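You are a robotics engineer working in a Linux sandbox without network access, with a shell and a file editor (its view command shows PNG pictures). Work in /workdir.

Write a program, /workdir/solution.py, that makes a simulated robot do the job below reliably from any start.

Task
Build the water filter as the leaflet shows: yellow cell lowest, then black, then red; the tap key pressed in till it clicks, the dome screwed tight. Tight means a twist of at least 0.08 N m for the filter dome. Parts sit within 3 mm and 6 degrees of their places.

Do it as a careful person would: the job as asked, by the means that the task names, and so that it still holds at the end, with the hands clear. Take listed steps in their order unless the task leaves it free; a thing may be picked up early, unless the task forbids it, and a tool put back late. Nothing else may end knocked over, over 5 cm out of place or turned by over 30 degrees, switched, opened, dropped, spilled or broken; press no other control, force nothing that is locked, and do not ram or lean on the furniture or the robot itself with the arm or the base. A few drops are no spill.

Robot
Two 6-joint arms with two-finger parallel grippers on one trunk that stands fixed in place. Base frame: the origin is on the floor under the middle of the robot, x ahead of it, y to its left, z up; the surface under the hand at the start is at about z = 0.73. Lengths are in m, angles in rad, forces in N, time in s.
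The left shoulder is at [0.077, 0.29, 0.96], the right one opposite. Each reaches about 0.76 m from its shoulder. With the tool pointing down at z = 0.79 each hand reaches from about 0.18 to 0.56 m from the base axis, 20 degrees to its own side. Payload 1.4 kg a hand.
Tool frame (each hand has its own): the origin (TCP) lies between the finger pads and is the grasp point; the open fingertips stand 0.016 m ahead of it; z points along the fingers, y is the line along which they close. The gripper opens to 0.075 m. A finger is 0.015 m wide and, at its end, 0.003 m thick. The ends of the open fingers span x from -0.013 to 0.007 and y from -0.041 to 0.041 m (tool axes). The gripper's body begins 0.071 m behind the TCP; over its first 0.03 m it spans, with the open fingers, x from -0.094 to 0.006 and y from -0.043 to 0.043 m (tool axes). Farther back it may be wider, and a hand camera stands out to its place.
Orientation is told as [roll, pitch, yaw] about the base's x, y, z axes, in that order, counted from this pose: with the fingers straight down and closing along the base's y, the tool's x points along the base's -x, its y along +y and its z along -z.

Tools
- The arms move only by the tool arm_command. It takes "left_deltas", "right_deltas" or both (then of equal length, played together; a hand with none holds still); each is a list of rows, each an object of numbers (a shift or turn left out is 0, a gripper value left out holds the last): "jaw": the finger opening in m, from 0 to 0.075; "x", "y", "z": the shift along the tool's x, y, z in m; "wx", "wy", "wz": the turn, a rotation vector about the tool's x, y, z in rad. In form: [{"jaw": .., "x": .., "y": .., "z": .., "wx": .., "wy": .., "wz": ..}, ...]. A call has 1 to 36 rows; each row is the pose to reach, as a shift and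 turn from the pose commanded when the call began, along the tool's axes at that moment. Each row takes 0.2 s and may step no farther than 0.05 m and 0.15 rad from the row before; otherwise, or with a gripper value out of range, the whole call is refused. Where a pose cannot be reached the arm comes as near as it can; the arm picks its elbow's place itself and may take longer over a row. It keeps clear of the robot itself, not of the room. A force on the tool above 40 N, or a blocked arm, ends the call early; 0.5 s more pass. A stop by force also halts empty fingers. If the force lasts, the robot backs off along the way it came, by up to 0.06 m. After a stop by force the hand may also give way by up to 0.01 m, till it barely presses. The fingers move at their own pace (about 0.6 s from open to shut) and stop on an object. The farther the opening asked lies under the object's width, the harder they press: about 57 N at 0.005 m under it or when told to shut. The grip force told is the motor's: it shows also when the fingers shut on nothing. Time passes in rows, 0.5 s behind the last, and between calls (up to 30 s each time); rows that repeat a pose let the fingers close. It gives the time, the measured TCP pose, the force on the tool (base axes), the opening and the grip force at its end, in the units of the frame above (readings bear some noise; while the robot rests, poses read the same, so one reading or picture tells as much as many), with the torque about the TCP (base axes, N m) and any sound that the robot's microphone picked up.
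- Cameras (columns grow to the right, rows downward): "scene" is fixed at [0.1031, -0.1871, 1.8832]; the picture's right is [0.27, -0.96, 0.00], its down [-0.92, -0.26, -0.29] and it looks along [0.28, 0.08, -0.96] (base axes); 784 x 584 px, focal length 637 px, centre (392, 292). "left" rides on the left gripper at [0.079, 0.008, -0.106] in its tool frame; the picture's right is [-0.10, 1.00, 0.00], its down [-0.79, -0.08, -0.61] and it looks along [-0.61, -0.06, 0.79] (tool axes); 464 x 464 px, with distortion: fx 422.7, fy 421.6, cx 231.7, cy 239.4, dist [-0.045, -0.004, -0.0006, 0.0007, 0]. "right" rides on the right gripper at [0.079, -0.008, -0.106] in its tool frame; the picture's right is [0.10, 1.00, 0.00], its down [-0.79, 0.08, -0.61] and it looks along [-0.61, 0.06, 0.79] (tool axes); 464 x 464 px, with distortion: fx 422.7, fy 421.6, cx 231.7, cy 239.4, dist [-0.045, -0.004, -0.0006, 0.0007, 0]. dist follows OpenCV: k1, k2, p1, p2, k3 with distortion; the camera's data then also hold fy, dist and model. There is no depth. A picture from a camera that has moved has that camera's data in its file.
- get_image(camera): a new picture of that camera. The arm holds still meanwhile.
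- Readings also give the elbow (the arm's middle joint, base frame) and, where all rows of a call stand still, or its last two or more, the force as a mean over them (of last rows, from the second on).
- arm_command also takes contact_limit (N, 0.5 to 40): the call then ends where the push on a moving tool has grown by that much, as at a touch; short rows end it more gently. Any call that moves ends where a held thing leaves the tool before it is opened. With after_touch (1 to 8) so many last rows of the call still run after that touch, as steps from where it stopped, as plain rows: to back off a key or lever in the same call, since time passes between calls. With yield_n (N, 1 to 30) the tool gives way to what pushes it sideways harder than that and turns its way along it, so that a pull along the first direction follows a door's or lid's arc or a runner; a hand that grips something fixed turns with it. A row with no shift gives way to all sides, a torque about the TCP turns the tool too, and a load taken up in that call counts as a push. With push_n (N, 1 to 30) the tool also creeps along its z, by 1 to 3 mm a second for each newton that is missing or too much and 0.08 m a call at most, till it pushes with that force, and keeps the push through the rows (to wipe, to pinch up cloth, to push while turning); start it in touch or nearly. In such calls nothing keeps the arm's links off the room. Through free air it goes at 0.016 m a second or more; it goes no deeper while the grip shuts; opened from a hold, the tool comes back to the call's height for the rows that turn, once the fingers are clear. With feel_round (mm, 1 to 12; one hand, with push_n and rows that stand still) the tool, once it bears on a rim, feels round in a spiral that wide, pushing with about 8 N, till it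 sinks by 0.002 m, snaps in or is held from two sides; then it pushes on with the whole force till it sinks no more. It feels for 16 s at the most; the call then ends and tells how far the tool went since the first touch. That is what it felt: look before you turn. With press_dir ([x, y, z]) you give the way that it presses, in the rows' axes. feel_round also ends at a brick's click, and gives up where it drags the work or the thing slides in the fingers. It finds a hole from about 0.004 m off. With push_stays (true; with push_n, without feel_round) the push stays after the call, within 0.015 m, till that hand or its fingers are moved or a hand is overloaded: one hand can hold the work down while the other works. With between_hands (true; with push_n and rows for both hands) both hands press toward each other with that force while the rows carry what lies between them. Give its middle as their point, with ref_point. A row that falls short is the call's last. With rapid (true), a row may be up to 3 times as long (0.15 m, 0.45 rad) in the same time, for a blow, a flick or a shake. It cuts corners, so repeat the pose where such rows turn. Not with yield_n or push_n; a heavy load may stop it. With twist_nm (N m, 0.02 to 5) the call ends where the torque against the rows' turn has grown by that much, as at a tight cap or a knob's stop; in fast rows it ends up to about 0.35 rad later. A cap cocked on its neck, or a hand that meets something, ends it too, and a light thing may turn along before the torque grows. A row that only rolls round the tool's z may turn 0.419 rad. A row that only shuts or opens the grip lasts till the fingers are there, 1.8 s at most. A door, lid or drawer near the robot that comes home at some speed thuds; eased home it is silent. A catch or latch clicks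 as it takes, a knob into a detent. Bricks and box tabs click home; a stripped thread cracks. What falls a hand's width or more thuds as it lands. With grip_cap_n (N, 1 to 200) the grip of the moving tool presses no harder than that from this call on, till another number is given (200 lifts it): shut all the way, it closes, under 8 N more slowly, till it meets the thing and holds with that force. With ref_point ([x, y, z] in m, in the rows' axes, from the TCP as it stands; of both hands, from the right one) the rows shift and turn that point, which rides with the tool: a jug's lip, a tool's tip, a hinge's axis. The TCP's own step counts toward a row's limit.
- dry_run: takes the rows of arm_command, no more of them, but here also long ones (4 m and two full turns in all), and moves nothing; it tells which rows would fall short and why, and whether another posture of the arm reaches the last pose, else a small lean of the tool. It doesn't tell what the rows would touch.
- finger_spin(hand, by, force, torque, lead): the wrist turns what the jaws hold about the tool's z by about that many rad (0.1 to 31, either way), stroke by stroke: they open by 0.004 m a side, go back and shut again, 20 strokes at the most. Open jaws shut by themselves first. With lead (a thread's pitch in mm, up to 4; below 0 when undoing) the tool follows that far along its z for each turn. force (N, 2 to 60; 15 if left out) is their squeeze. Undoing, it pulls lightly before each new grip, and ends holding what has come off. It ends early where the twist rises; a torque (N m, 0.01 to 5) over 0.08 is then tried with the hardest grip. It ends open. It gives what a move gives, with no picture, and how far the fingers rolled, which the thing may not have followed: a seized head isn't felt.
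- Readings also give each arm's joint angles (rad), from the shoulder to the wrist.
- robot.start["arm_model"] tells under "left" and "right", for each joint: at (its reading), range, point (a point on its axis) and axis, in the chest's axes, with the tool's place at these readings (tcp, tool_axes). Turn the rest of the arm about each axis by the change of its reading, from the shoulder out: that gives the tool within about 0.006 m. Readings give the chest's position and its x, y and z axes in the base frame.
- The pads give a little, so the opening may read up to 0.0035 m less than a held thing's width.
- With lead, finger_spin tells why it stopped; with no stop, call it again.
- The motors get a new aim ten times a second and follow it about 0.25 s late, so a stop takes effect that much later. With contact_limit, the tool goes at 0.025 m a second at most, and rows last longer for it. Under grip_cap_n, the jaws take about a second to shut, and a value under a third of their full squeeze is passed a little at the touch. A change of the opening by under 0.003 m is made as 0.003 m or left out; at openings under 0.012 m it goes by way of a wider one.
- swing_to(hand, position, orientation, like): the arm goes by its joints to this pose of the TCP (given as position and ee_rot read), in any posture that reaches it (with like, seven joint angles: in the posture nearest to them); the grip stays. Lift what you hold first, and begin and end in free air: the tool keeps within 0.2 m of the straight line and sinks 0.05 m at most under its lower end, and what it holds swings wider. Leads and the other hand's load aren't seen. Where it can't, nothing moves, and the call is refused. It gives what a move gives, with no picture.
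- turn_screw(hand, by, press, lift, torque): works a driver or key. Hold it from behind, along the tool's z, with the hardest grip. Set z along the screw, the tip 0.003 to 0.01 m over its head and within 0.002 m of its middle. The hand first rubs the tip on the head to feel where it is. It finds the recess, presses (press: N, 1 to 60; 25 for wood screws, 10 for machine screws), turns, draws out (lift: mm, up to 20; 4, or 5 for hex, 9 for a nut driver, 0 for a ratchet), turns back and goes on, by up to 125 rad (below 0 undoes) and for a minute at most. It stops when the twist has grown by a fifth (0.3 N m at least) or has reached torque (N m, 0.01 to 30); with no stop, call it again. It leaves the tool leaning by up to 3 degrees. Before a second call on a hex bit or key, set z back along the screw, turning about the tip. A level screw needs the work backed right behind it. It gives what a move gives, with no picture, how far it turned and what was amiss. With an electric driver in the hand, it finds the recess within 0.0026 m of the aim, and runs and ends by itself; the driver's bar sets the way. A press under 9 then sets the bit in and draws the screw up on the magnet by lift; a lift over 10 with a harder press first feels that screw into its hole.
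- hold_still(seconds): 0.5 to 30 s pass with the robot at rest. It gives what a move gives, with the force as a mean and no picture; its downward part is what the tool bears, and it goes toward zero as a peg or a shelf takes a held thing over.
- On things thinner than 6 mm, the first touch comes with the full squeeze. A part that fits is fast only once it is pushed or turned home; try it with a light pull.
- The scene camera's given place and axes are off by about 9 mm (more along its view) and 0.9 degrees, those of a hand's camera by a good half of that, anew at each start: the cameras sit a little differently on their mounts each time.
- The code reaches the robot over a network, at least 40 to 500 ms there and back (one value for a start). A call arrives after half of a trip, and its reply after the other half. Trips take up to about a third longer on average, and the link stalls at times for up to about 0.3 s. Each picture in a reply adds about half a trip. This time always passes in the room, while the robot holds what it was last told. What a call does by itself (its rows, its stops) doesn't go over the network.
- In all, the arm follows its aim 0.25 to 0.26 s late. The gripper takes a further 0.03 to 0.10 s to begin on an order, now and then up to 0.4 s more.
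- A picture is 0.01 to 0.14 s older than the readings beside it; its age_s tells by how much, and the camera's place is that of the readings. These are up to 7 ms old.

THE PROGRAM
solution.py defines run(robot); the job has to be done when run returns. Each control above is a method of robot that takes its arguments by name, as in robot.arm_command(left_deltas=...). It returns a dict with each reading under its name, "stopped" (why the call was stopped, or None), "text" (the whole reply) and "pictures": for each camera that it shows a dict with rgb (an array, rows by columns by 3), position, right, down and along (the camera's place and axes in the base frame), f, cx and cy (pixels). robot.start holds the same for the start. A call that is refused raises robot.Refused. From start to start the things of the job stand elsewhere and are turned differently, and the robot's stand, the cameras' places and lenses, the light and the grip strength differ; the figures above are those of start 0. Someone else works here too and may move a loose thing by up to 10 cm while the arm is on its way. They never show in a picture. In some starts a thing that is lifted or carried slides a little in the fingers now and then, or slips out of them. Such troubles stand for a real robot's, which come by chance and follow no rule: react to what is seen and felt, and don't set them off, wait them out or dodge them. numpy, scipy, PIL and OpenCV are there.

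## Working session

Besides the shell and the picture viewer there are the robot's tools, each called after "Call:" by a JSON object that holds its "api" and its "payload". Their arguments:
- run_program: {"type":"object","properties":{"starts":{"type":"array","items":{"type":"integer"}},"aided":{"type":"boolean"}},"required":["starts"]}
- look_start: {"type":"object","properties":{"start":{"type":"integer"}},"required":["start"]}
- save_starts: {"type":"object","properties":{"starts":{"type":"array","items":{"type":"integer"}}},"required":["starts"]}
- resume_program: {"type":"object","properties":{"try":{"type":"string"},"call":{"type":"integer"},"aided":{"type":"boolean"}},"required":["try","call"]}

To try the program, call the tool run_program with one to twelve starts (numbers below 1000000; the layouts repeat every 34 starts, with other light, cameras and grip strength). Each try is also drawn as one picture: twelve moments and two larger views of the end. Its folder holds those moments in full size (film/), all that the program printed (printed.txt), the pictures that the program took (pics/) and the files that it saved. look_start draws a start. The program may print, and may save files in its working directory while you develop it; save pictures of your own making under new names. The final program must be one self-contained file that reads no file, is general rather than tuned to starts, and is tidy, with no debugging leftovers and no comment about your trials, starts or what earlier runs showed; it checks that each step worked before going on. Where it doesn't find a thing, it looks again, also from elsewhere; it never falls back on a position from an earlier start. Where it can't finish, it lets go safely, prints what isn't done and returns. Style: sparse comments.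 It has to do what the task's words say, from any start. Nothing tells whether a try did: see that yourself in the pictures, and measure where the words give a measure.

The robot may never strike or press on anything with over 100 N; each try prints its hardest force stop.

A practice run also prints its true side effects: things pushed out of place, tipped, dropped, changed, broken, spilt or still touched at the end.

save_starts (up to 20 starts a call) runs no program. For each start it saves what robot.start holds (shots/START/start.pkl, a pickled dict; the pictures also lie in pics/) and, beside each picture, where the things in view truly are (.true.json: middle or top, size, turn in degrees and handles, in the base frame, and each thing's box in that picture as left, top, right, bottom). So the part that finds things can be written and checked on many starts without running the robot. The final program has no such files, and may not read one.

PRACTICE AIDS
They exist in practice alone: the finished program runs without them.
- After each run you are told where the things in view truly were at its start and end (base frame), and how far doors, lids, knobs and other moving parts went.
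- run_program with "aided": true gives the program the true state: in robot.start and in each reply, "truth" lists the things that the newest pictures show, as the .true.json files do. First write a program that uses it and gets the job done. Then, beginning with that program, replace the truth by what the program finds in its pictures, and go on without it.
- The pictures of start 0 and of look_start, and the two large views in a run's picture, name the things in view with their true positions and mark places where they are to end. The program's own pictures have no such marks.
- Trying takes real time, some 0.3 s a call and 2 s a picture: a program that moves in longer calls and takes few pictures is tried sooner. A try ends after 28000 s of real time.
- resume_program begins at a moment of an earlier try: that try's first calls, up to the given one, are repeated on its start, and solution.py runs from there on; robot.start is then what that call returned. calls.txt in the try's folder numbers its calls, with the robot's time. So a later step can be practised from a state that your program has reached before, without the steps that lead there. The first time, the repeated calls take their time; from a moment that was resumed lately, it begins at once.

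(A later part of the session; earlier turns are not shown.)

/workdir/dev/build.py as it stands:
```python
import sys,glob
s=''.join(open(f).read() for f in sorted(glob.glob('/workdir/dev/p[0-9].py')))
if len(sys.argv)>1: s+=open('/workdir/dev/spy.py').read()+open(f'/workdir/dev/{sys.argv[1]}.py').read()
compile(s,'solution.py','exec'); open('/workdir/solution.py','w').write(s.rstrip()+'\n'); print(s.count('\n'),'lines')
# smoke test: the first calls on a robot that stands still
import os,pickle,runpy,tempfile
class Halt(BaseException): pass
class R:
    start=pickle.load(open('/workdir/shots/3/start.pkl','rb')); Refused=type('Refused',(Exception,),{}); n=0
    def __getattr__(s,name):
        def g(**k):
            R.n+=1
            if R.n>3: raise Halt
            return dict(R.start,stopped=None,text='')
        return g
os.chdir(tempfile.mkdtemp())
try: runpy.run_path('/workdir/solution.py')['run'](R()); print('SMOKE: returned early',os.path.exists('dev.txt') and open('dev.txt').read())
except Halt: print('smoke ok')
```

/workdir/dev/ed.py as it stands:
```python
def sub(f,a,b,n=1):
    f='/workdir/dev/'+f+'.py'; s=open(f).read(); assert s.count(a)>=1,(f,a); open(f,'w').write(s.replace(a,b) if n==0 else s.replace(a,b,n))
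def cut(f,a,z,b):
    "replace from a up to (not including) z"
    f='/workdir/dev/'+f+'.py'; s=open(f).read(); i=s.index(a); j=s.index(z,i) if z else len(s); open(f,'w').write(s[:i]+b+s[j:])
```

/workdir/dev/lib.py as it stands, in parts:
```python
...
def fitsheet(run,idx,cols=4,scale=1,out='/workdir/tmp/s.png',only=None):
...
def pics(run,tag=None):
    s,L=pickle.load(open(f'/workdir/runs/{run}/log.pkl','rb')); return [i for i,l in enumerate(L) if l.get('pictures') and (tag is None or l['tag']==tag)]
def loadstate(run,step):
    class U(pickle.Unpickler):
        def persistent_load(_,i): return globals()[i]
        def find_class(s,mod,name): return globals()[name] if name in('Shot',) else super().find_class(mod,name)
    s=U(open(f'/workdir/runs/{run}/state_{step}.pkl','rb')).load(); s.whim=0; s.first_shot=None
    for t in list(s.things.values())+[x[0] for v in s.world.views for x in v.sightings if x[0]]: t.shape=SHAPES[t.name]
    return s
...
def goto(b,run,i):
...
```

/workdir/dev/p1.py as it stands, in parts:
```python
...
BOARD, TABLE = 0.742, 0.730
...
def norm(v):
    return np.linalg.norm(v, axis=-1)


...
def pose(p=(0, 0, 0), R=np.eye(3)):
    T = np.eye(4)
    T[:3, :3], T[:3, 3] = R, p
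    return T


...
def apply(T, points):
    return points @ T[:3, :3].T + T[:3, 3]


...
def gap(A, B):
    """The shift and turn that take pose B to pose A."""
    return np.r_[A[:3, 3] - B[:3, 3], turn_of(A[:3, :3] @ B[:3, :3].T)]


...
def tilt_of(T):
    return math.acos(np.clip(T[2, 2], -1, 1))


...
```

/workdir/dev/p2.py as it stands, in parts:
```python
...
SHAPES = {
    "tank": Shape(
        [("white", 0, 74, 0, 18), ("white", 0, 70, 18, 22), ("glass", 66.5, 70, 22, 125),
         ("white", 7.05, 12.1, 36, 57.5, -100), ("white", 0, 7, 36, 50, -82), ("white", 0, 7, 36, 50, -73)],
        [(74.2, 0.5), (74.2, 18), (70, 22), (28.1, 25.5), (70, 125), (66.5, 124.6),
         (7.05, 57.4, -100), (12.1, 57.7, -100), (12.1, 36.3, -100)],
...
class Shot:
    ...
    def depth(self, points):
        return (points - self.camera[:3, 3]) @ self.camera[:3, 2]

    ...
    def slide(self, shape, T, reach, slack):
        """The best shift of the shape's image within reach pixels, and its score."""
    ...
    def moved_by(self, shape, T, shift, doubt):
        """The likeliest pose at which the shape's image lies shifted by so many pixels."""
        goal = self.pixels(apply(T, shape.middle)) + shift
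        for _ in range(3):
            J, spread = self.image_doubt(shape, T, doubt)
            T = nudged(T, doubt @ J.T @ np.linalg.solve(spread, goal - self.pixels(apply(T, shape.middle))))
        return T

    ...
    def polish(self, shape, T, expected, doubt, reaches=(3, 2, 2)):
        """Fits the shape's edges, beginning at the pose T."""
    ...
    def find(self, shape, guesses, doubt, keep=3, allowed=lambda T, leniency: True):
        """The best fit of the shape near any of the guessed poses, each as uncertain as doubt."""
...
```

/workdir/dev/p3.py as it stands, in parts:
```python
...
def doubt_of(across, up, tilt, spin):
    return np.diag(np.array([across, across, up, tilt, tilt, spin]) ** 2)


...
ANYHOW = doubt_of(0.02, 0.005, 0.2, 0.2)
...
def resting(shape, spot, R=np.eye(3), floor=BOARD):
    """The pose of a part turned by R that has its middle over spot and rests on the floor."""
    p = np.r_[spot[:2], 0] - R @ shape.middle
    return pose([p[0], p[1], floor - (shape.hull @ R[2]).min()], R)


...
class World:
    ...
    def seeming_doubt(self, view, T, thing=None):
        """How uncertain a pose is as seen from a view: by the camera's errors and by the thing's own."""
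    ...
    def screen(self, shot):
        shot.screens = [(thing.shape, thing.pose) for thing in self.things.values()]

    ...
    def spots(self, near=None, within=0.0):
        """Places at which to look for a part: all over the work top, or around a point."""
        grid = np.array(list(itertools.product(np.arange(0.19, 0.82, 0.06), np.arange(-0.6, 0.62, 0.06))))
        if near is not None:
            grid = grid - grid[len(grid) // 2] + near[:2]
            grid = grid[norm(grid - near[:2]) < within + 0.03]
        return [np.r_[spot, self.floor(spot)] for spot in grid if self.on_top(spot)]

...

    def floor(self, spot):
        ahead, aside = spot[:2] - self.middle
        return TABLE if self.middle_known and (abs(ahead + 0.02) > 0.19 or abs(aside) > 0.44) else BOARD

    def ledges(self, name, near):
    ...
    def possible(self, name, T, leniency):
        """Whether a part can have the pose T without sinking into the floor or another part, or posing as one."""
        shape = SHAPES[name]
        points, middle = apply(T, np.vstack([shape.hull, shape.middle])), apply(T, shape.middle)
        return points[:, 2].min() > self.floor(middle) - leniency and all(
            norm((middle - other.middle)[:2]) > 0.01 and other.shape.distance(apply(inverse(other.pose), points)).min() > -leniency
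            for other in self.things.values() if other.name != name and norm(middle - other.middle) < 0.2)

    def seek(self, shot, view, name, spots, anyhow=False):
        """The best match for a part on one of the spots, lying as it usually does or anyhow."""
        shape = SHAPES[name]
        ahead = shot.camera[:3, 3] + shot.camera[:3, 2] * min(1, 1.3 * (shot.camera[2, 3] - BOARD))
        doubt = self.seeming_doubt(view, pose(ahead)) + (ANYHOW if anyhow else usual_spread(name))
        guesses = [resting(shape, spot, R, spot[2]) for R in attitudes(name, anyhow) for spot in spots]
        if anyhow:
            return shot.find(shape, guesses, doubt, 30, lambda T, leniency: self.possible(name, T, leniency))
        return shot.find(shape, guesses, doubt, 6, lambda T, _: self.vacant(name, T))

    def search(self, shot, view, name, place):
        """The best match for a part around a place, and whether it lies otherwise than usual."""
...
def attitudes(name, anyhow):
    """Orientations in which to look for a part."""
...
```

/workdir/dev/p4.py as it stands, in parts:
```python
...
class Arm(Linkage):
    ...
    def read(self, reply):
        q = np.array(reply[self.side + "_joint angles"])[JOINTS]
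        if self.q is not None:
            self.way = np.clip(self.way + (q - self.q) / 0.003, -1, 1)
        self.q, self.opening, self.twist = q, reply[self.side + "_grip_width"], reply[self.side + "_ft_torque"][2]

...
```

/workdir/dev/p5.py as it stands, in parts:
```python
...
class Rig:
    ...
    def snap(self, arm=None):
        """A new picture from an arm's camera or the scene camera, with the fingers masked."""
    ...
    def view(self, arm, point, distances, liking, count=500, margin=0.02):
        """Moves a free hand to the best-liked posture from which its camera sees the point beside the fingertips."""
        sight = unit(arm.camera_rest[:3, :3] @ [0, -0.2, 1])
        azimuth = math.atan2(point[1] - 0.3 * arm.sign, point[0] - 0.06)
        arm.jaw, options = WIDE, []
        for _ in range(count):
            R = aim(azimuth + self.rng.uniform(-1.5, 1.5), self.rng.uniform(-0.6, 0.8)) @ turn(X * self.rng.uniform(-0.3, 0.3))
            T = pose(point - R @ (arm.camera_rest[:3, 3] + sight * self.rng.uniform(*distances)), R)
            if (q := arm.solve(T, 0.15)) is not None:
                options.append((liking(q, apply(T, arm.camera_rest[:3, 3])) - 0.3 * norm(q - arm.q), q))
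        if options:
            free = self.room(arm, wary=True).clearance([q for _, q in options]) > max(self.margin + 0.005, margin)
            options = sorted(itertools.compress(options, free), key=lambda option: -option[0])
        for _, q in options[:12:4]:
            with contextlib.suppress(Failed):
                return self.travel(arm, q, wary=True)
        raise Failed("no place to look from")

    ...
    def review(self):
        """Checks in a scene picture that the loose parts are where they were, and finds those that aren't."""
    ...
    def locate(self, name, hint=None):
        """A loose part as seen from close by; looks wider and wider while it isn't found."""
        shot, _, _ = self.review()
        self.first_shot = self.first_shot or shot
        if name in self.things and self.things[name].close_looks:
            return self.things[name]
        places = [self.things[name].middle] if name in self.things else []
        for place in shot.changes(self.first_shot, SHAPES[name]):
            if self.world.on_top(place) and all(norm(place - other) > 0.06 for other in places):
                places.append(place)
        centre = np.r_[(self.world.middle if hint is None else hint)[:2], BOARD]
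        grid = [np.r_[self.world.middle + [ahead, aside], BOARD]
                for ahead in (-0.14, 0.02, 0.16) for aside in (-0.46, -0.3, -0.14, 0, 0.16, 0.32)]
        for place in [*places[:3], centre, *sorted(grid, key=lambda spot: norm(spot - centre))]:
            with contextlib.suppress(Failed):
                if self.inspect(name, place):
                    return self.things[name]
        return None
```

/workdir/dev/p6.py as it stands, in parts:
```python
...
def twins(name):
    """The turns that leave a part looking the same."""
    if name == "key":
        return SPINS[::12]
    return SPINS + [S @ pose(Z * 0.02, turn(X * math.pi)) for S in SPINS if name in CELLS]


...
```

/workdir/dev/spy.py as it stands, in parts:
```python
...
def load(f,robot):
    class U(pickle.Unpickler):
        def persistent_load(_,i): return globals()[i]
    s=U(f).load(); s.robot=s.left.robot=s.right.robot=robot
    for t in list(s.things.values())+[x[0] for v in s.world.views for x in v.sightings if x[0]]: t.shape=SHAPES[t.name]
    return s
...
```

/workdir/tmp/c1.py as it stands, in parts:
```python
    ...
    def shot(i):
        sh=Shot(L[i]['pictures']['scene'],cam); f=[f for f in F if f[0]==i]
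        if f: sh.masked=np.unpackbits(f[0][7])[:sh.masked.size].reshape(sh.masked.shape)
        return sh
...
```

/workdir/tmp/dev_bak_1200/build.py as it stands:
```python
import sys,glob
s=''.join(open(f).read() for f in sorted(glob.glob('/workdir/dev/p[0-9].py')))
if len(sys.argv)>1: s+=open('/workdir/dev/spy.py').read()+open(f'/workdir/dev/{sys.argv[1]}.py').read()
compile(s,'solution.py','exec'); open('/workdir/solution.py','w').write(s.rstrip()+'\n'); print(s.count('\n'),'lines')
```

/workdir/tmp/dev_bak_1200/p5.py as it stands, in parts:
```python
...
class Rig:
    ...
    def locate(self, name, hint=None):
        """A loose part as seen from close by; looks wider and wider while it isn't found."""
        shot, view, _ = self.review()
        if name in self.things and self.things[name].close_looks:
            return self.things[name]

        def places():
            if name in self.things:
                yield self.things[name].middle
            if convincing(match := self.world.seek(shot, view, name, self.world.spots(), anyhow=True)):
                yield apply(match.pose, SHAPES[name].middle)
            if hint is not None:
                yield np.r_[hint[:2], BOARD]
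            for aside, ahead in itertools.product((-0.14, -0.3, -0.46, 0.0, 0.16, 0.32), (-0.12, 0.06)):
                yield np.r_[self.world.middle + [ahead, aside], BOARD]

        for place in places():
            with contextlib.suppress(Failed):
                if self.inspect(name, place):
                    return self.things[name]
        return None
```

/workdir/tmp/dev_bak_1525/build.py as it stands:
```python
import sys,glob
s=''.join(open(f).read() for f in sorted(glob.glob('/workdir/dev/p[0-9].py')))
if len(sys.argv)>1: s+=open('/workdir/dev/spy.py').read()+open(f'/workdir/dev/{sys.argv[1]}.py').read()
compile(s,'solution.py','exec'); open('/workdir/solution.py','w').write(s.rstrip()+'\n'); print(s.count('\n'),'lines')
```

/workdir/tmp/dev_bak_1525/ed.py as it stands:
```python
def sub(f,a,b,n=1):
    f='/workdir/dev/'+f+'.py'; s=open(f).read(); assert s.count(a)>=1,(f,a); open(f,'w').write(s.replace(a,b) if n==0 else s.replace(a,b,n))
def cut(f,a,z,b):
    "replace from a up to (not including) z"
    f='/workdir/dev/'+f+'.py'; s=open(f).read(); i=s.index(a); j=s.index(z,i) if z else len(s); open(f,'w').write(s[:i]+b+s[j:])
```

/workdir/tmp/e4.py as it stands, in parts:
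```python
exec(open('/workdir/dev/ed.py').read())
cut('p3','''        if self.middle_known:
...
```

```bash
cd /workdir && ls -d runs/*start171* runs/*start1 runs/*start35 runs/*start69 runs/*start137 2>/dev/null; sed -n 1,45p runs/*start171/dev.txt | cut -c1-160; cat dev/lib.py; cat dev/hook.py
```

```text
runs/015_start1
runs/022_start171
[38 170s]  inspect key [0.436 0.048 0.742] False False ([89, -432, -56], 143, 7.0)
[40 202s]  inspect key [0.456 0.048 0.742] False False ([89, -432, -56], 143, 7.0)
[42 235s]  inspect key [0.296 0.048 0.742] False False ([89, -432, -56], 143, 7.0)
[45 274s]  inspect key [ 0.456 -0.092  0.742] False False ([89, -432, -56], 143, 7.0)
[48 313s]  inspect key [0.596 0.048 0.742] False False ([89, -432, -56], 143, 7.0)
[50 317s]  inspect key [0.456 0.208 0.742] False False ([89, -432, -56], 143, 7.0)
[53 326s]  inspect key [ 0.296 -0.092  0.742] False False ([89, -432, -56], 143, 7.0)
[55 359s]  inspect key [ 0.596 -0.092  0.742] False False ([89, -432, -56], 143, 7.0)
[58 375s]  inspect key [0.296 0.208 0.742] False False ([89, -432, -56], 143, 7.0)
[60 380s]  inspect key [0.596 0.208 0.742] False False ([89, -432, -56], 143, 7.0)
[63 388s]  inspect key [ 0.456 -0.252  0.742] False False ([89, -432, -56], 143, 7.0)
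[66 408s]  inspect key [0.456 0.368 0.742] False False ([89, -432, -56], 143, 7.0)
[69 445s]  inspect key [ 0.296 -0.252  0.742] False False ([89, -432, -56], 143, 7.0)
[71 478s]  inspect key [ 0.596 -0.252  0.742] False False ([89, -432, -56], 143, 7.0)
[74 508s]  inspect key [0.296 0.368 0.742] False False ([89, -432, -56], 143, 7.0)
[76 541s]  inspect key [0.596 0.368 0.742] False False ([89, -432, -56], 143, 7.0)
[85 645s]  inspect key [ 0.456 -0.412  0.742] False False ([89, -432, -56], 143, 7.0)
[87 677s]  inspect key [ 0.296 -0.412  0.742] False False ([89, -432, -56], 143, 7.0)
[95 784s]  inspect key [ 0.596 -0.412  0.742] False False ([89, -432, -56], 143, 7.0)
[95 784s] survey missing ['key']
[95 784s] == key
[99 828s]  inspect key [0.436 0.048 0.742] False False ([89, -432, -56], 143, 7.0)
[101 860s]  inspect key [0.456 0.048 0.742] False False ([89, -432, -56], 143, 7.0)
[103 893s]  inspect key [0.296 0.048 0.742] False False ([89, -432, -56], 143, 7.0)
[106 928s]  inspect key [ 0.456 -0.092  0.742] False False ([89, -432, -56], 143, 7.0)
[109 962s]  inspect key [0.596 0.048 0.742] False False ([89, -432, -56], 143, 7.0)
[111 985s]  inspect key [0.456 0.208 0.742] False False ([89, -432, -56], 143, 7.0)
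[114 995s]  inspect key [ 0.296 -0.092  0.742] False False ([89, -432, -56], 143, 7.0)
[116 1028s]  inspect key [ 0.596 -0.092  0.742] False False ([89, -432, -56], 143, 7.0)
[119 1041s]  inspect key [0.296 0.208 0.742] False False ([89, -432, -56], 143, 7.0)
[121 1046s]  inspect key [0.596 0.208 0.742] False False ([89, -432, -56], 143, 7.0)
[124 1054s]  inspect key [ 0.456 -0.252  0.742] False False ([89, -432, -56], 143, 7.0)
[127 1082s]  inspect key [0.456 0.368 0.742] False False ([89, -432, -56], 143, 7.0)
[130 1119s]  inspect key [ 0.296 -0.252  0.742] False False ([89, -432, -56], 143, 7.0)
[132 1152s]  inspect key [ 0.596 -0.252  0.742] False False ([89, -432, -56], 143, 7.0)
[135 1187s]  inspect key [0.296 0.368 0.742] False False ([89, -432, -56], 143, 7.0)
[137 1220s]  inspect key [0.596 0.368 0.742] False False ([89, -432, -56], 143, 7.0)
[144 1293s]  inspect key [ 0.456 -0.412  0.742] True ('tilt 145', array([  89.7, -431.4,  -54.7])) ([89, -432, -56], 143, 7.0)
[149 1334s]  pick key right awk 0.63 w 12.4/12.4 [-0.8  1.7 -0.2]
[165 1362s]   gauge 2  [ 3.  -1.  -1.3  6.4 42.   9.2]
[166 1369s]  handed over w 7.0 [ 3.4 -1.  -1.7  6.4 43.   9.2]
[175 1389s]  enter lean 0 depth 9.5 short -0.6 [-0.6  1.4 -0.6 -1. ]
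[179 1395s]    [txt] heard: snap
[180 1396s]  press True [-0.4  1.1  0.5  7.7  3.3  1.7] -12.5
[183 1400s]  check key True [-1.3  2.5  2.3 -6.4 34.3] true ([-100, 0, 0], 0, 90.0)
import sys,os,pickle,json,glob,time
os.environ['OMP_NUM_THREADS']='1'; os.environ['OPENBLAS_NUM_THREADS']='1'
sys.path.insert(0,'/workdir/dev')
for _f in sorted(glob.glob('/workdir/dev/p[0-9].py')): exec(compile(open(_f).read(),_f,'exec'))
from sheet import sheet
np.set_printoptions(precision=4,suppress=True,linewidth=170); cv2.setNumThreads(1)
SHORT={'filter tank':'tank','tap key':'key','mineral stone case':'case','filter deck':'deck','cartridge sleeve':'sleeve','sand cell':'yellow','charcoal cell':'black','resin cell':'red','filter dome':'dome','tank ring':'ring','tank lid':'lid','teak board':'board'}
def camof(pic):
    U,_,V=np.linalg.svd(np.stack([pic['right'],pic['down'],pic['along']],1)); return pose(pic['position'],U@V)
def draw(shot,rgb,items,scale=1):
    im=np.clip(rgb[:,:,::-1]*min(2.,235/np.percentile(rgb,99.5)),0,255).astype(np.uint8); im=cv2.resize(im,None,fx=scale,fy=scale,interpolation=cv2.INTER_CUBIC)
    for k in cv2.findContours(cv2.resize(shot.masked,im.shape[1::-1]),cv2.RETR_LIST,cv2.CHAIN_APPROX_SIMPLE)[0]: cv2.polylines(im,[k],True,(160,0,160))
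    for shape,T,txt in items:
        if T is None: continue
        _,u,_,ok=shot.outline(shape,T)
        for p in u[ok&shot.in_picture(u)]: cv2.circle(im,tuple((((p+.5)*scale-.5)*8).astype(int).tolist()),5,(0,255,0),-1,cv2.LINE_AA,3)
        c=shot.pixels(T[:3,3])*scale
        if abs(c).max()<3000: cv2.putText(im,txt,tuple(c.astype(int).tolist()),0,.4,(0,255,255),1)
    return im
IDX=[0,1,3,4,5,6]
def logviews(run):
    s,L=pickle.load(open(f'/workdir/runs/{run}/log.pkl','rb')); last=dict(s); V=[]; way={h:np.zeros(6) for h in('left','right')}; TT={}
    for l in [s]+L:
        for t in l.get('truth',[]):
            if t['name'] in SHORT: TT.setdefault(SHORT[t['name']],t)
    for i,l in enumerate(L):
        if 't' in l:
            for h in way:
                d=(np.array(l[h+'_joint angles'])-last[h+'_joint angles'])[IDX]; way[h]=np.clip(way[h]+d/.004,-1,1)
        last.update(l); TT.update({SHORT[t['name']]:t for t in l.get('truth',[]) if t['name'] in SHORT})
        for c,p in l.get('pictures',{}).items():
            v=dict(i=i,cam=c,pic=p,tag=l.get('tag'),truth=dict(TT))
            if c!='scene': v.update(q=np.array(last[c+'_joint angles'])[IDX],way=way[c].copy(),w=last[c+'_grip_width'])
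            V.append(v)
    return s,V
def replay(run,h):
    s,L=pickle.load(open(f'/workdir/runs/{run}/log.pkl','rb')); K=Linkage(h)
    P=lambda o:pose(o[h+'_position'],Rotation.from_euler('xyz',o[h+'_ee_rot']).as_matrix()@FINGERS_DOWN); T=P(s); out=[]
    for i,l in enumerate(L):
        if l['call']=='arm_command' and h+'_deltas' in l['args']:
            rows=[T@pose([r[c] for c in 'xyz'],turn([r['w'+c] for c in 'xyz'])) for r in l['args'][h+'_deltas']]; T=P(l) if l['stopped'] else rows[-1]
            out.append(dict(i=i,tag=l['tag'],cmd=np.array([K.solve_nominal(r) for r in rows]),q=K.solve_nominal(P(l)),l=l))
    return out
def fitsheet(run,idx,cols=4,scale=1,out='/workdir/tmp/s.png',only=None):
    s,L=pickle.load(open(f'/workdir/runs/{run}/log.pkl','rb')); F=pickle.load(open(f'/workdir/runs/{run}/fits.pkl','rb')); ims=[]
    for i in idx:
        cam,p=next(iter(L[i]['pictures'].items())); sh=Shot(p,np.eye(4)); it=[]; txt=[]
        for f in F:
            if f[0]==i and f[1] and (not only or f[1] in only):
                sh.masked=np.unpackbits(f[7])[:sh.masked.size].reshape(sh.masked.shape); it.append((SHAPES[f[1]],f[2],'')); txt.append('%s %.2f %.2f %.2f'%(f[1],*f[3:6]))
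        im=draw(sh,p['rgb'],it,scale)
        if cam=='scene': im=cv2.resize(im[int(100*scale):int(564*scale),int(120*scale):int(584*scale)],(round(464*scale),)*2)
        else: im=im[::-1,::-1].copy()
        for k,t in enumerate([f'{i} {cam} {L[i]["tag"]}']+txt): cv2.putText(im,t,(3,12+12*k),0,.4,(0,255,255),1)
        ims.append(im)
    while len(ims)%cols: ims.append(ims[0]*0)
    if os.path.exists(out): os.remove(out)
    cv2.imwrite(out,np.vstack([np.hstack(ims[k:k+cols]) for k in range(0,len(ims),cols)]))
def pics(run,tag=None):
    s,L=pickle.load(open(f'/workdir/runs/{run}/log.pkl','rb')); return [i for i,l in enumerate(L) if l.get('pictures') and (tag is None or l['tag']==tag)]
def loadstate(run,step):
    class U(pickle.Unpickler):
        def persistent_load(_,i): return globals()[i]
        def find_class(s,mod,name): return globals()[name] if name in('Shot',) else super().find_class(mod,name)
    s=U(open(f'/workdir/runs/{run}/state_{step}.pkl','rb')).load(); s.whim=0; s.first_shot=None
    for t in list(s.things.values())+[x[0] for v in s.world.views for x in v.sightings if x[0]]: t.shape=SHAPES[t.name]
    return s
_LOGS={}
def goto(b,run,i):
    "sets the arms to the readings before call i and lets get_image return that call's picture"
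    if run not in _LOGS: _LOGS[run]=pickle.load(open(f'/workdir/runs/{run}/log.pkl','rb'))
    s,L=_LOGS[run]
    for l in L[max(0,i-12):i]:
        if 't' in l:
            for a in b.arms: a.read(l)
    class R:
        def get_image(s,camera): return L[i]
    b.robot=R(); cam=next(iter(L[i]['pictures'])); T={}
    for l in [s]+L[:i+1]: T.update({SHORT[t['name']]:t for t in l.get('truth',[]) if t['name'] in SHORT})
    return {'left':b.left,'right':b.right,'scene':None}[cam],T
# hooked(run, install): replays a run's own solution.py on its logged replies; install(module, robot, out) may wrap methods and append to out
import types,copy
def hooked(run,install,n=10**9):
    start,L=pickle.load(open(f'/workdir/runs/{run}/log.pkl','rb')); cwd=os.getcwd(); d=f'/workdir/tmp/rep{os.getpid()}'; os.makedirs(d,exist_ok=True); os.chdir(d)
    m=types.ModuleType('old'); sys.modules['old']=m; exec(compile(open(f'/workdir/runs/{run}/solution.py').read(),'old','exec'),m.__dict__); out=[]
    class Halt(BaseException): pass
    class R:
        Refused=type('Refused',(Exception,),{}); i=0
        def __getattr__(s,name):
            def g(**k):
                if s.i>=min(n,len(L)): raise Halt
                o=L[s.i]; s.i+=1; assert o['call']==name,(s.i,name); return o
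            return g
    r=R(); r.start=start; r.L=L; install(m,r,out); m.SPY=m.Spy(r)
    try: m._run(m.SPY)
    except Halt: pass
    except AssertionError as e: print('diverged',run,e)
    os.chdir(cwd); os.system('rm -rf '+d); return out
def hooked_from(run,step,install,steps=None):
    "replays from the saved state before a step on; install may also replace methods"
    start,L=pickle.load(open(f'/workdir/runs/{run}/log.pkl','rb')); cwd=os.getcwd(); d=f'/workdir/tmp/rep{os.getpid()}'; os.makedirs(d,exist_ok=True); os.chdir(d)
    m=types.ModuleType('old'); sys.modules['old']=m; exec(compile(open(f'/workdir/runs/{run}/solution.py').read(),'old','exec'),m.__dict__); out=[]
    class Halt(BaseException): pass
    class R:
        Refused=type('Refused',(Exception,),{}); i=next(i for i,l in enumerate(L) if l['tag']==step)
        def __getattr__(s,name):
            def g(**k):
                if s.i>=len(L): raise Halt
                o=L[s.i]; s.i+=1; assert o['call']==name,(s.i,name); return o
            return g
    r=R(); r.start=start; r.L=L; m.SPY=m.Spy(r)
    for l in L[:r.i]: m.SPY.eat(l); m.SPY.log.append(l)
    m.save=lambda *a:None; b=m.load(open(f'/workdir/runs/{run}/state_{step}.pkl','rb'),m.SPY); install(m,r,out)
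    try:
        for s in steps or [step]: b.do_step(s)
    except Halt: pass
    except AssertionError as e: print('diverged',run,e)
    os.chdir(cwd); os.system('rm -rf '+d); return out,b
```

```bash
cd /workdir && cat > tmp/k1.py <<'E'
exec(open('/workdir/dev/lib.py').read())
run='022_start171'
P=pics(run); print([i for i in P if i<150])
F=pickle.load(open(f'runs/{run}/fits.pkl','rb'))
for f in F:
    if f[1]=='key' and f[0]<146:
        T=f[6]@f[2]; m=apply(T,SHAPES['key'].middle)
        if norm(m[:2]-[.55,-.382])<.05: print(f[0],'%.2f %.2f %.2f'%f[3:6],m.round(3),'tilt %.0f yaw %.0f'%(math.degrees(tilt_of(T)),math.degrees(math.atan2(T[1,2],T[0,2]))))
fitsheet(run,[i for i in P if 77<=i<=95][:8],4,.9,only=['key'])
E
python tmp/k1.py
```

```text
[2, 3, 5, 7, 9, 11, 13, 15, 17, 19, 21, 23, 25, 27, 29, 31, 33, 35, 37, 39, 41, 44, 47, 49, 52, 54, 57, 59, 62, 65, 68, 70, 73, 75, 78, 80, 82, 84, 86, 88, 90, 92, 94, 96, 98, 100, 102, 105, 108, 110, 113, 115, 118, 120, 123, 126, 129, 131, 134, 136, 139, 141, 143, 145, 149]
2 0.45 0.72 1.00 [ 0.534 -0.387  0.722] tilt 110 yaw 22
23 0.67 0.79 0.24 [ 0.529 -0.388  0.752] tilt 108 yaw 146
25 0.53 0.60 1.00 [ 0.523 -0.382  0.752] tilt 108 yaw -65
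35 0.45 0.70 1.00 [ 0.514 -0.385  0.752] tilt 108 yaw 16
62 0.53 0.00 0.55 [ 0.565 -0.387  0.752] tilt 108 yaw -23
78 0.45 0.75 1.00 [ 0.518 -0.385  0.753] tilt 108 yaw -133
78 0.57 0.76 1.00 [ 0.518 -0.385  0.755] tilt 102 yaw -130
80 0.42 0.50 1.00 [ 0.522 -0.384  0.75 ] tilt 104 yaw -130
80 0.38 0.53 1.00 [ 0.532 -0.393  0.74 ] tilt 108 yaw 146
80 0.65 0.73 1.00 [ 0.523 -0.379  0.756] tilt 27 yaw 126
82 0.30 0.42 1.00 [ 0.524 -0.381  0.751] tilt 27 yaw 126
82 0.36 0.79 1.00 [ 0.52  -0.387  0.753] tilt 108 yaw -112
82 0.46 0.82 1.00 [ 0.52  -0.385  0.752] tilt 127 yaw -109
84 0.52 0.67 1.00 [ 0.521 -0.38   0.755] tilt 30 yaw 133
84 0.28 0.51 1.00 [ 0.531 -0.391  0.74 ] tilt 108 yaw -39
84 0.54 0.88 1.00 [ 0.521 -0.38   0.756] tilt 51 yaw 155
88 0.43 0.63 1.00 [ 0.526 -0.382  0.74 ] tilt 108 yaw -97
88 0.51 0.69 1.00 [ 0.523 -0.377  0.765] tilt 155 yaw -66
90 0.45 0.56 1.00 [ 0.521 -0.383  0.752] tilt 156 yaw -69
90 0.32 0.76 1.00 [ 0.521 -0.386  0.752] tilt 108 yaw -112
90 0.51 0.86 1.00 [ 0.519 -0.384  0.758] tilt 68 yaw -127
92 0.28 0.24 1.00 [ 0.514 -0.385  0.76 ] tilt 68 yaw -127
92 0.28 0.57 1.00 [ 0.528 -0.389  0.74 ] tilt 108 yaw -135
92 0.59 0.76 1.00 [ 0.522 -0.379  0.756] tilt 48 yaw 128
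94 0.30 0.61 1.00 [ 0.525 -0.384  0.748] tilt 48 yaw 127
94 0.29 0.74 1.00 [ 0.52  -0.386  0.752] tilt 108 yaw -111
94 0.55 0.79 1.00 [ 0.504 -0.391  0.779] tilt 40 yaw 168
96 0.45 0.70 1.00 [ 0.514 -0.385  0.752] tilt 108 yaw 16
139 0.48 0.76 1.00 [ 0.519 -0.385  0.752] tilt 108 yaw -126
139 0.54 0.86 1.00 [ 0.516 -0.385  0.756] tilt 93 yaw -137
141 0.29 0.40 1.00 [ 0.512 -0.383  0.757] tilt 88 yaw -140
141 0.34 0.57 1.00 [ 0.523 -0.381  0.752] tilt 108 yaw -0
141 0.79 0.84 1.00 [ 0.522 -0.38   0.755] tilt 145 yaw -76
143 0.72 0.86 1.00 [ 0.523 -0.384  0.75 ] tilt 144 yaw -82
143 0.42 0.76 1.00 [ 0.521 -0.386  0.752] tilt 108 yaw -106
143 0.54 0.89 1.00 [ 0.519 -0.388  0.759] tilt 150 yaw -70
145 0.70 0.89 1.00 [ 0.524 -0.383  0.75 ] tilt 146 yaw -77
```

View /workdir/tmp/s.png

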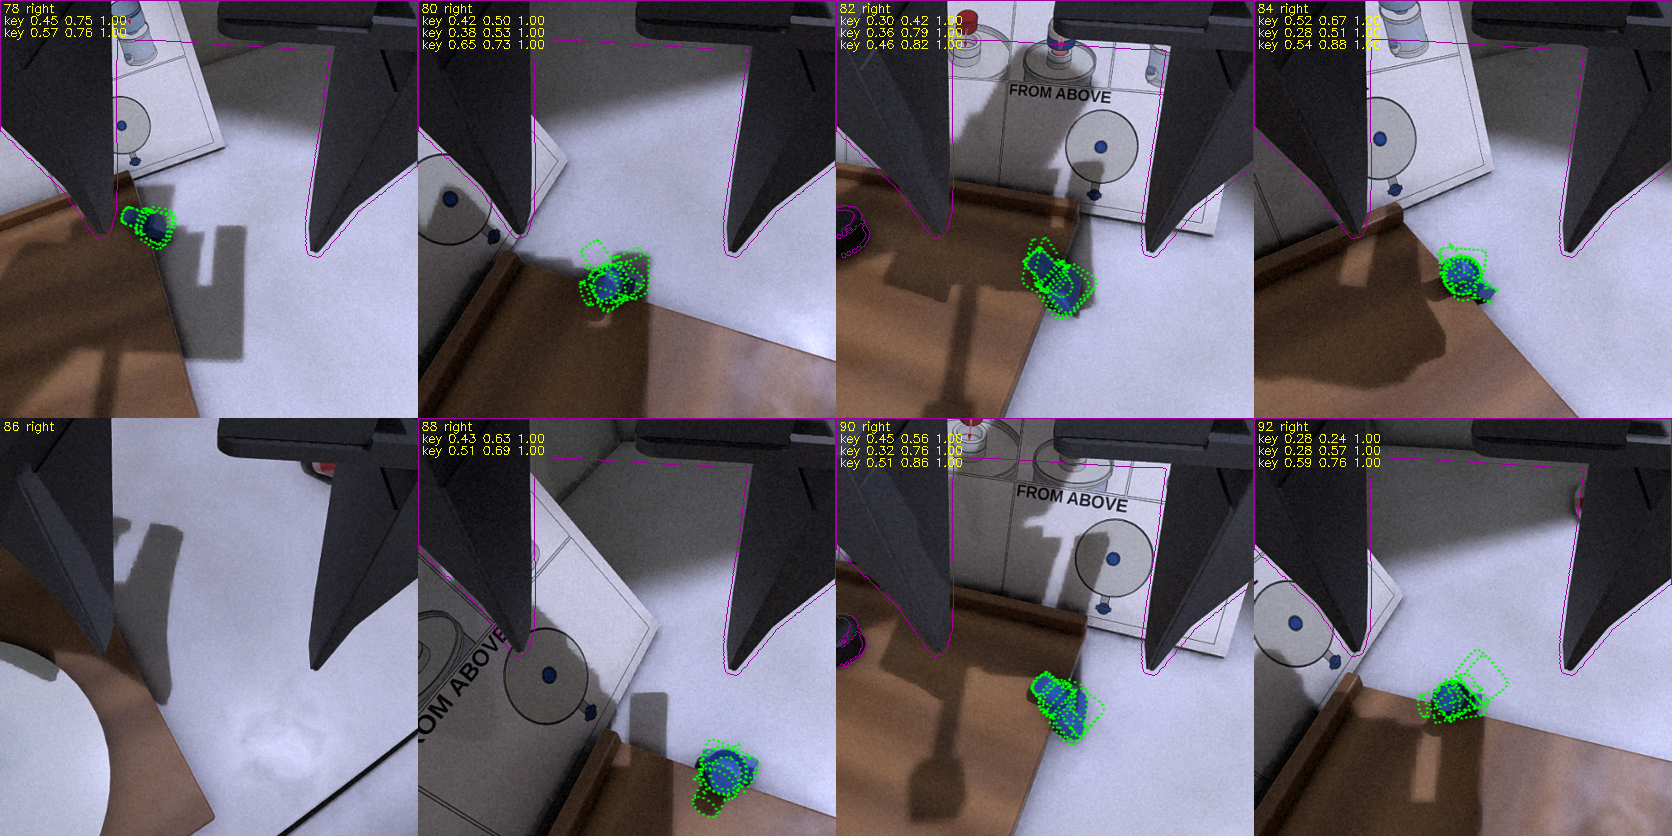

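```bash
cd /workdir && cat > tmp/k2.py <<'E'
exec(open('/workdir/dev/lib.py').read())
run='022_start171'
F=pickle.load(open(f'runs/{run}/fits.pkl','rb'))
f=[f for f in F if f[0]==145 and f[1]=='key'][0]; TR=f[6]@f[2]; sh=SHAPES['key']; mid=apply(TR,sh.middle)
def ang(T): return min(math.degrees(norm(gap(T@S,TR)[3:])) for S in twins('key'))
b=loadstate(run,'key'); w=b.world
for i in (78,80,82,84,88,90,92,94,139,141,143):
    arm,_=goto(b,run,i); shot,view=b.snap(arm); w.screen(shot)
    doubt=w.seeming_doubt(view,TR)+ANYHOW
    m=shot.find(sh,[TR],doubt_of(.004,.004,.05,.05))
    t=time.time()
    G=[resting(sh,mid,R,z) for R in attitudes('key',True) for z in (BOARD,)]
    res=[]
    d2=doubt_of(.005,.005,.2,.2)
    for T in G:
        size=sh.radius*shot.focal[0]/shot.depth(mid)
        s,sc=shot.slide(sh,T,30,2); res.append((sc,ang(T),s,T))
    res.sort(key=lambda r:-r[0]); t1=time.time()-t
    near=[(k,round(r[1])) for k,r in enumerate(res) if r[1]<25][:4]
    out=[]
    for sc,a,s,T0 in res[:100]:
        T=shot.moved_by(sh,T0,s,doubt); mm_=shot.polish(sh,T,T0,doubt,(5,4,3,2,2)); out.append((mm_.quality,mm_.edges,ang(mm_.pose)))
    k=int(np.argmax([o[0] for o in out])); wrong=max(o for o in out if o[2]>25)
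    print(i,'true %.2f %.2f'%(m.edges,m.colour),'size %.0f'%size,len(G),'ranks',near,'best rank',k,np.round(out[k],2),'wrong',np.round(wrong,2),'t %.1f %.1f'%(t1,time.time()-t))
E
python tmp/k2.py
```

```text
78 true 0.80 0.86 size 20 492 ranks [(0, 24), (1, 20), (7, 21), (35, 15)] best rank 18 [0.82 0.79 6.18] wrong [ 0.76  0.7  34.43] t 2.8 4.1
80 true 0.77 0.86 size 29 492 ranks [(0, 20), (1, 15), (2, 21), (26, 24)] best rank 26 [0.83 0.82 8.68] wrong [  0.71   0.62 152.96] t 2.9 4.2
82 true 0.77 0.90 size 27 492 ranks [(0, 24), (3, 20), (5, 21), (6, 21)] best rank 13 [0.85 0.79 7.78] wrong [ 0.69  0.61 44.61] t 2.8 4.3
84 true 0.81 0.87 size 29 492 ranks [(1, 20), (9, 24), (10, 15), (13, 21)] best rank 3 [0.84 0.8  4.8 ] wrong [ 0.75  0.68 35.6 ] t 3.1 4.8
88 true 0.70 0.89 size 33 492 ranks [(1, 21), (5, 25), (9, 20), (14, 15)] best rank 14 [0.81 0.75 6.46] wrong [  0.73   0.62 155.2 ] t 3.4 5.1
90 true 0.74 0.87 size 28 492 ranks [(0, 24), (3, 21), (9, 20), (25, 21)] best rank 25 [0.8  0.73 6.55] wrong [ 0.74  0.6  35.46] t 3.0 4.4
92 true 0.74 0.92 size 28 492 ranks [(1, 24), (2, 15), (10, 20), (13, 21)] best rank 1 [ 0.81  0.73 10.21] wrong [ 0.74  0.7  33.66] t 3.2 4.9
94 true 0.71 0.88 size 25 492 ranks [(2, 24), (9, 20), (12, 21), (21, 21)] best rank 21 [0.79 0.69 6.79] wrong [  0.68   0.55 143.82] t 3.3 4.8
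139 true 0.84 0.87 size 20 492 ranks [(0, 24), (3, 20), (17, 21), (27, 15)] best rank 31 [0.85 0.83 7.2 ] wrong [ 0.74  0.67 33.63] t 3.2 4.7
141 true 0.76 0.86 size 27 492 ranks [(0, 20), (6, 21), (8, 24), (17, 15)] best rank 17 [0.8  0.77 1.28] wrong [  0.75   0.63 152.64] t 3.4 5.2
143 true 0.77 0.87 size 27 492 ranks [(2, 24), (3, 21), (9, 21), (18, 20)] best rank 11 [0.83 0.78 6.91] wrong [ 0.76  0.64 32.88] t 3.2 4.7
```

```bash
cd /workdir && python - <<'E'
exec(open('/workdir/dev/ed.py').read())
sub('p3','''    def floor(self, spot):
        ahead, aside = spot[:2] - self.middle
        return TABLE if self.middle_known and (abs(ahead + 0.02) > 0.19 or abs(aside) > 0.44) else BOARD
''','''    def floor(self, spot, radius=0.0):
        """The height of the lowest floor within the radius of a spot."""
        ahead, aside = spot[:2] - self.middle
        return TABLE if self.middle_known and max(abs(ahead + 0.02) - 0.19, abs(aside) - 0.44) > -radius else BOARD
''')
sub('p3','self.floor(middle) - leniency and all(','self.floor(middle, shape.radius + 0.015) - leniency and all(')
sub('p3','doubt, 30, lambda','doubt, 70, lambda')
sub('p5','''        shot, _, _ = self.review()
        self.first_shot''','''        shot, view, _ = self.review()
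        self.first_shot''')
cut('p5',"        centre = np.r_[(self.world.middle if hint","            with contextlib.suppress(Failed):\n                if self.inspect",'''        likeliest = self.world.seek(shot, view, name, self.world.spots())
        guesses = [hint] * (hint is not None) + ([likeliest.pose[:3, 3]] if likeliest.colour > 0.2 else [])
        grid = [self.world.middle + [ahead, aside] for ahead in (-0.14, 0.02, 0.16) for aside in (-0.46, -0.3, -0.14, 0, 0.16, 0.32)]
        grid.sort(key=lambda spot: norm(spot - [*guesses, self.world.middle][0][:2]))
        for place in places[:3] + [np.r_[spot[:2], BOARD] for spot in guesses + grid]:
''')
E
sed -n '/def locate/,$p' dev/p5.py
cat > tmp/k3.py <<'E'
exec(open('/workdir/dev/lib.py').read())
run='022_start171'
F=pickle.load(open(f'runs/{run}/fits.pkl','rb'))
f=[f for f in F if f[0]==145 and f[1]=='key'][0]; TR=f[6]@f[2]; sh=SHAPES['key']; mid=apply(TR,sh.middle)
def ang(T): return min(math.degrees(norm(gap(T@S,TR)[3:])) for S in twins('key'))
b=loadstate(run,'key'); w=b.world
arm,_=goto(b,run,96); shot,view=b.snap(arm); w.screen(shot); m=w.seek(shot,view,'key',w.spots()); print(m.pose[:3,3],m.colour)
for i in (78,80,82,84,88,90,92,94,139):
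    arm,_=goto(b,run,i); shot,view=b.snap(arm); t=time.time()
    m,odd=w.search(shot,view,'key',np.r_[mid[:2],BOARD])
    print(i,'%.2f %.2f'%(m.edges,m.colour),odd,'ang %.0f'%ang(m.pose),(apply(m.pose,sh.middle)-mid).round(3),'t %.0f'%(time.time()-t))
E
python tmp/k3.py
```

```text
    def locate(self, name, hint=None):
        """A loose part as seen from close by; looks wider and wider while it isn't found."""
        shot, view, _ = self.review()
        self.first_shot = self.first_shot or shot
        if name in self.things and self.things[name].close_looks:
            return self.things[name]
        places = [self.things[name].middle] if name in self.things else []
        for place in shot.changes(self.first_shot, SHAPES[name]):
            if self.world.on_top(place) and all(norm(place - other) > 0.06 for other in places):
                places.append(place)
        likeliest = self.world.seek(shot, view, name, self.world.spots())
        guesses = [hint] * (hint is not None) + ([likeliest.pose[:3, 3]] if likeliest.colour > 0.2 else [])
        grid = [self.world.middle + [ahead, aside] for ahead in (-0.14, 0.02, 0.16) for aside in (-0.46, -0.3, -0.14, 0, 0.16, 0.32)]
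        grid.sort(key=lambda spot: norm(spot - [*guesses, self.world.middle][0][:2]))
        for place in places[:3] + [np.r_[spot[:2], BOARD] for spot in guesses + grid]:
            with contextlib.suppress(Failed):
                if self.inspect(name, place):
                    return self.things[name]
        return None
[ 0.4959 -0.3903  0.7581] 0.6978927727576443
78 0.85 0.86 True ang 6 [-0.    -0.001 -0.001] t 39
80 0.79 0.84 True ang 7 [-0.001 -0.     0.   ] t 39
82 0.64 0.88 True ang 36 [-0.005 -0.004  0.004] t 39
84 0.80 0.87 True ang 4 [-0.003  0.002  0.003] t 38
88 0.75 0.88 True ang 6 [-0.001 -0.002 -0.002] t 35
90 0.73 0.87 True ang 7 [-0.003 -0.002  0.001] t 38
92 0.76 0.89 True ang 6 [-0.    -0.002 -0.002] t 36
94 0.73 0.88 True ang 7 [-0.003 -0.002  0.001] t 36
139 0.84 0.88 True ang 7 [-0.001 -0.002 -0.001] t 35
```

```bash
cd /workdir && python dev/build.py && python dev/lint.py; awk 'length>124{print FILENAME": "FNR": "length}' dev/p[1-7].py | wc -l; awk 'length>120' solution.py | cut -c1-200; python -m pyflakes solution.py 2>&1 | head
```

```text
2118 lines
smoke ok
unused local light __init__
unused local mixed __init__
unused local strength maps
unused local angle maps
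unused local kernel maps
unused local known __init__
unused local joint holds
unused local height odd_holds
unused local width odd_holds
unused local pads gauge
unused local spot landing
unused local R landing
unused local start shove
unused local goal rate_puts
unused local away mouth_is_clear
longest line 134 lines 2118
10
        bent = [x * radial + 2 * p1 * x * y + p2 * (r2 + 2 * x * x), y * radial + p1 * (r2 + 2 * y * y) + 2 * p2 * x * y]
        return (self.depth(points) > 0.02) & unhidden(points, self.camera[:3, 3], [s for s in self.screens if s[0] is not own])
                cv2.GaussianBlur(cv2.dilate(ramp(strength * ramp(np.cos(angle - 2 * math.pi * i / self.BINS), 0.2, 0.85),
            by_size = by_thing[:, :3] @ (T[:3, 3] - camera[:3, 3]) * (0.001 + 0.1 * MM / thing.shape.girth if thing else 0)
            priors = [(arm.SPREAD, arm.errors - arm.USUAL) for arm in self.arms] + [(self.SCENE_SPREAD, self.scene_errors)]
            norm((middle - other.middle)[:2]) > 0.01 and other.shape.distance(apply(inverse(other.pose), points)).min() > -leniency
             [(6 - r - share * width, r + 0.5, z, r) for z, r, width in ((-22, 6, 33), (-35, 8.5, 40), (-50, 11.5, 48), (-64, 12, 74))
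        self.link, self.on_link = links[:, 0].astype(int), np.c_[links[:, 1], np.full(len(links), 0.3 * arm.sign), links[:, 2]]
        self.level = BOARD + wary * max([shape.height for name, shape in SHAPES.items() if name not in known], default=0)
        radii, slack = (np.broadcast_to(a, centres.shape[:2]) for a in (radii, 1 + 4 * self.body.tips * bool(self.snug)))
            more = a + rng.uniform(0, 0.6, (70, 1)) * (b - a) + rng.normal(size=(70, 6)) * spread * [0.6, 1, 1, 1, 0.6, 0.6]
    rows = np.maximum.reduce([norm(np.diff(T[:, :3, 3], axis=0)) / 0.04, turned / 0.13, abs(np.diff(fine, axis=0)).max(1) / 0.16])
        rays = unit(np.array(list(itertools.product(np.arange(0.26, 0.68, 0.05), np.arange(-0.44, 0.5, 0.05), [0.77]))) - eye)
        hidden = ((balls ** 2).sum(2)[..., None] - (balls @ rays.T) ** 2 < (room.body.radii[:, None] + 0.02) ** 2).any(1)
            R = aim(azimuth + self.rng.uniform(-1.5, 1.5), self.rng.uniform(-0.6, 0.8)) @ turn(X * self.rng.uniform(-0.3, 0.3))
        grid = [self.world.middle + [ahead, aside] for ahead in (-0.14, 0.02, 0.16) for aside in (-0.46, -0.3, -0.14, 0, 0.16, 0.32)]
                 turn(Z * roll) @ turn(-Y * (lean + 0.4 * (flip < 0))) @ np.array([[0, 0, 1], [0, -flip, 0], [flip, 0, 0]]),
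            ease = (np.minimum(free / 0.015, 1) + 0.7 * np.minimum(leeway / 0.35, 1) + 0.6 * np.minimum(q[:, 0, 2] - 1.1, 0)
            guesses = [pose(np.r_[spot[:2], top.pose[2, 3]], top.pose[:3, :3]) for spot in self.world.spots(tank.middle, 0.1)]
        """The best pose in which one hand offers a part, held at that width, and the other takes it with the hold grip."""
            R = aim(self.rng.uniform(-1.7, 0.3) * giver.sign, self.rng.uniform(0.3, 1.5)) @ turn(Z * self.rng.uniform(-2, 2))
        """Tells by sight whether a part that was let go at its seat sits there. If not, it is noted where it is seen."""
        """The arm and hold that can turn the dome farthest at a stroke, and the spins that such a stroke runs through."""
python3.13: No module named pyflakes
```

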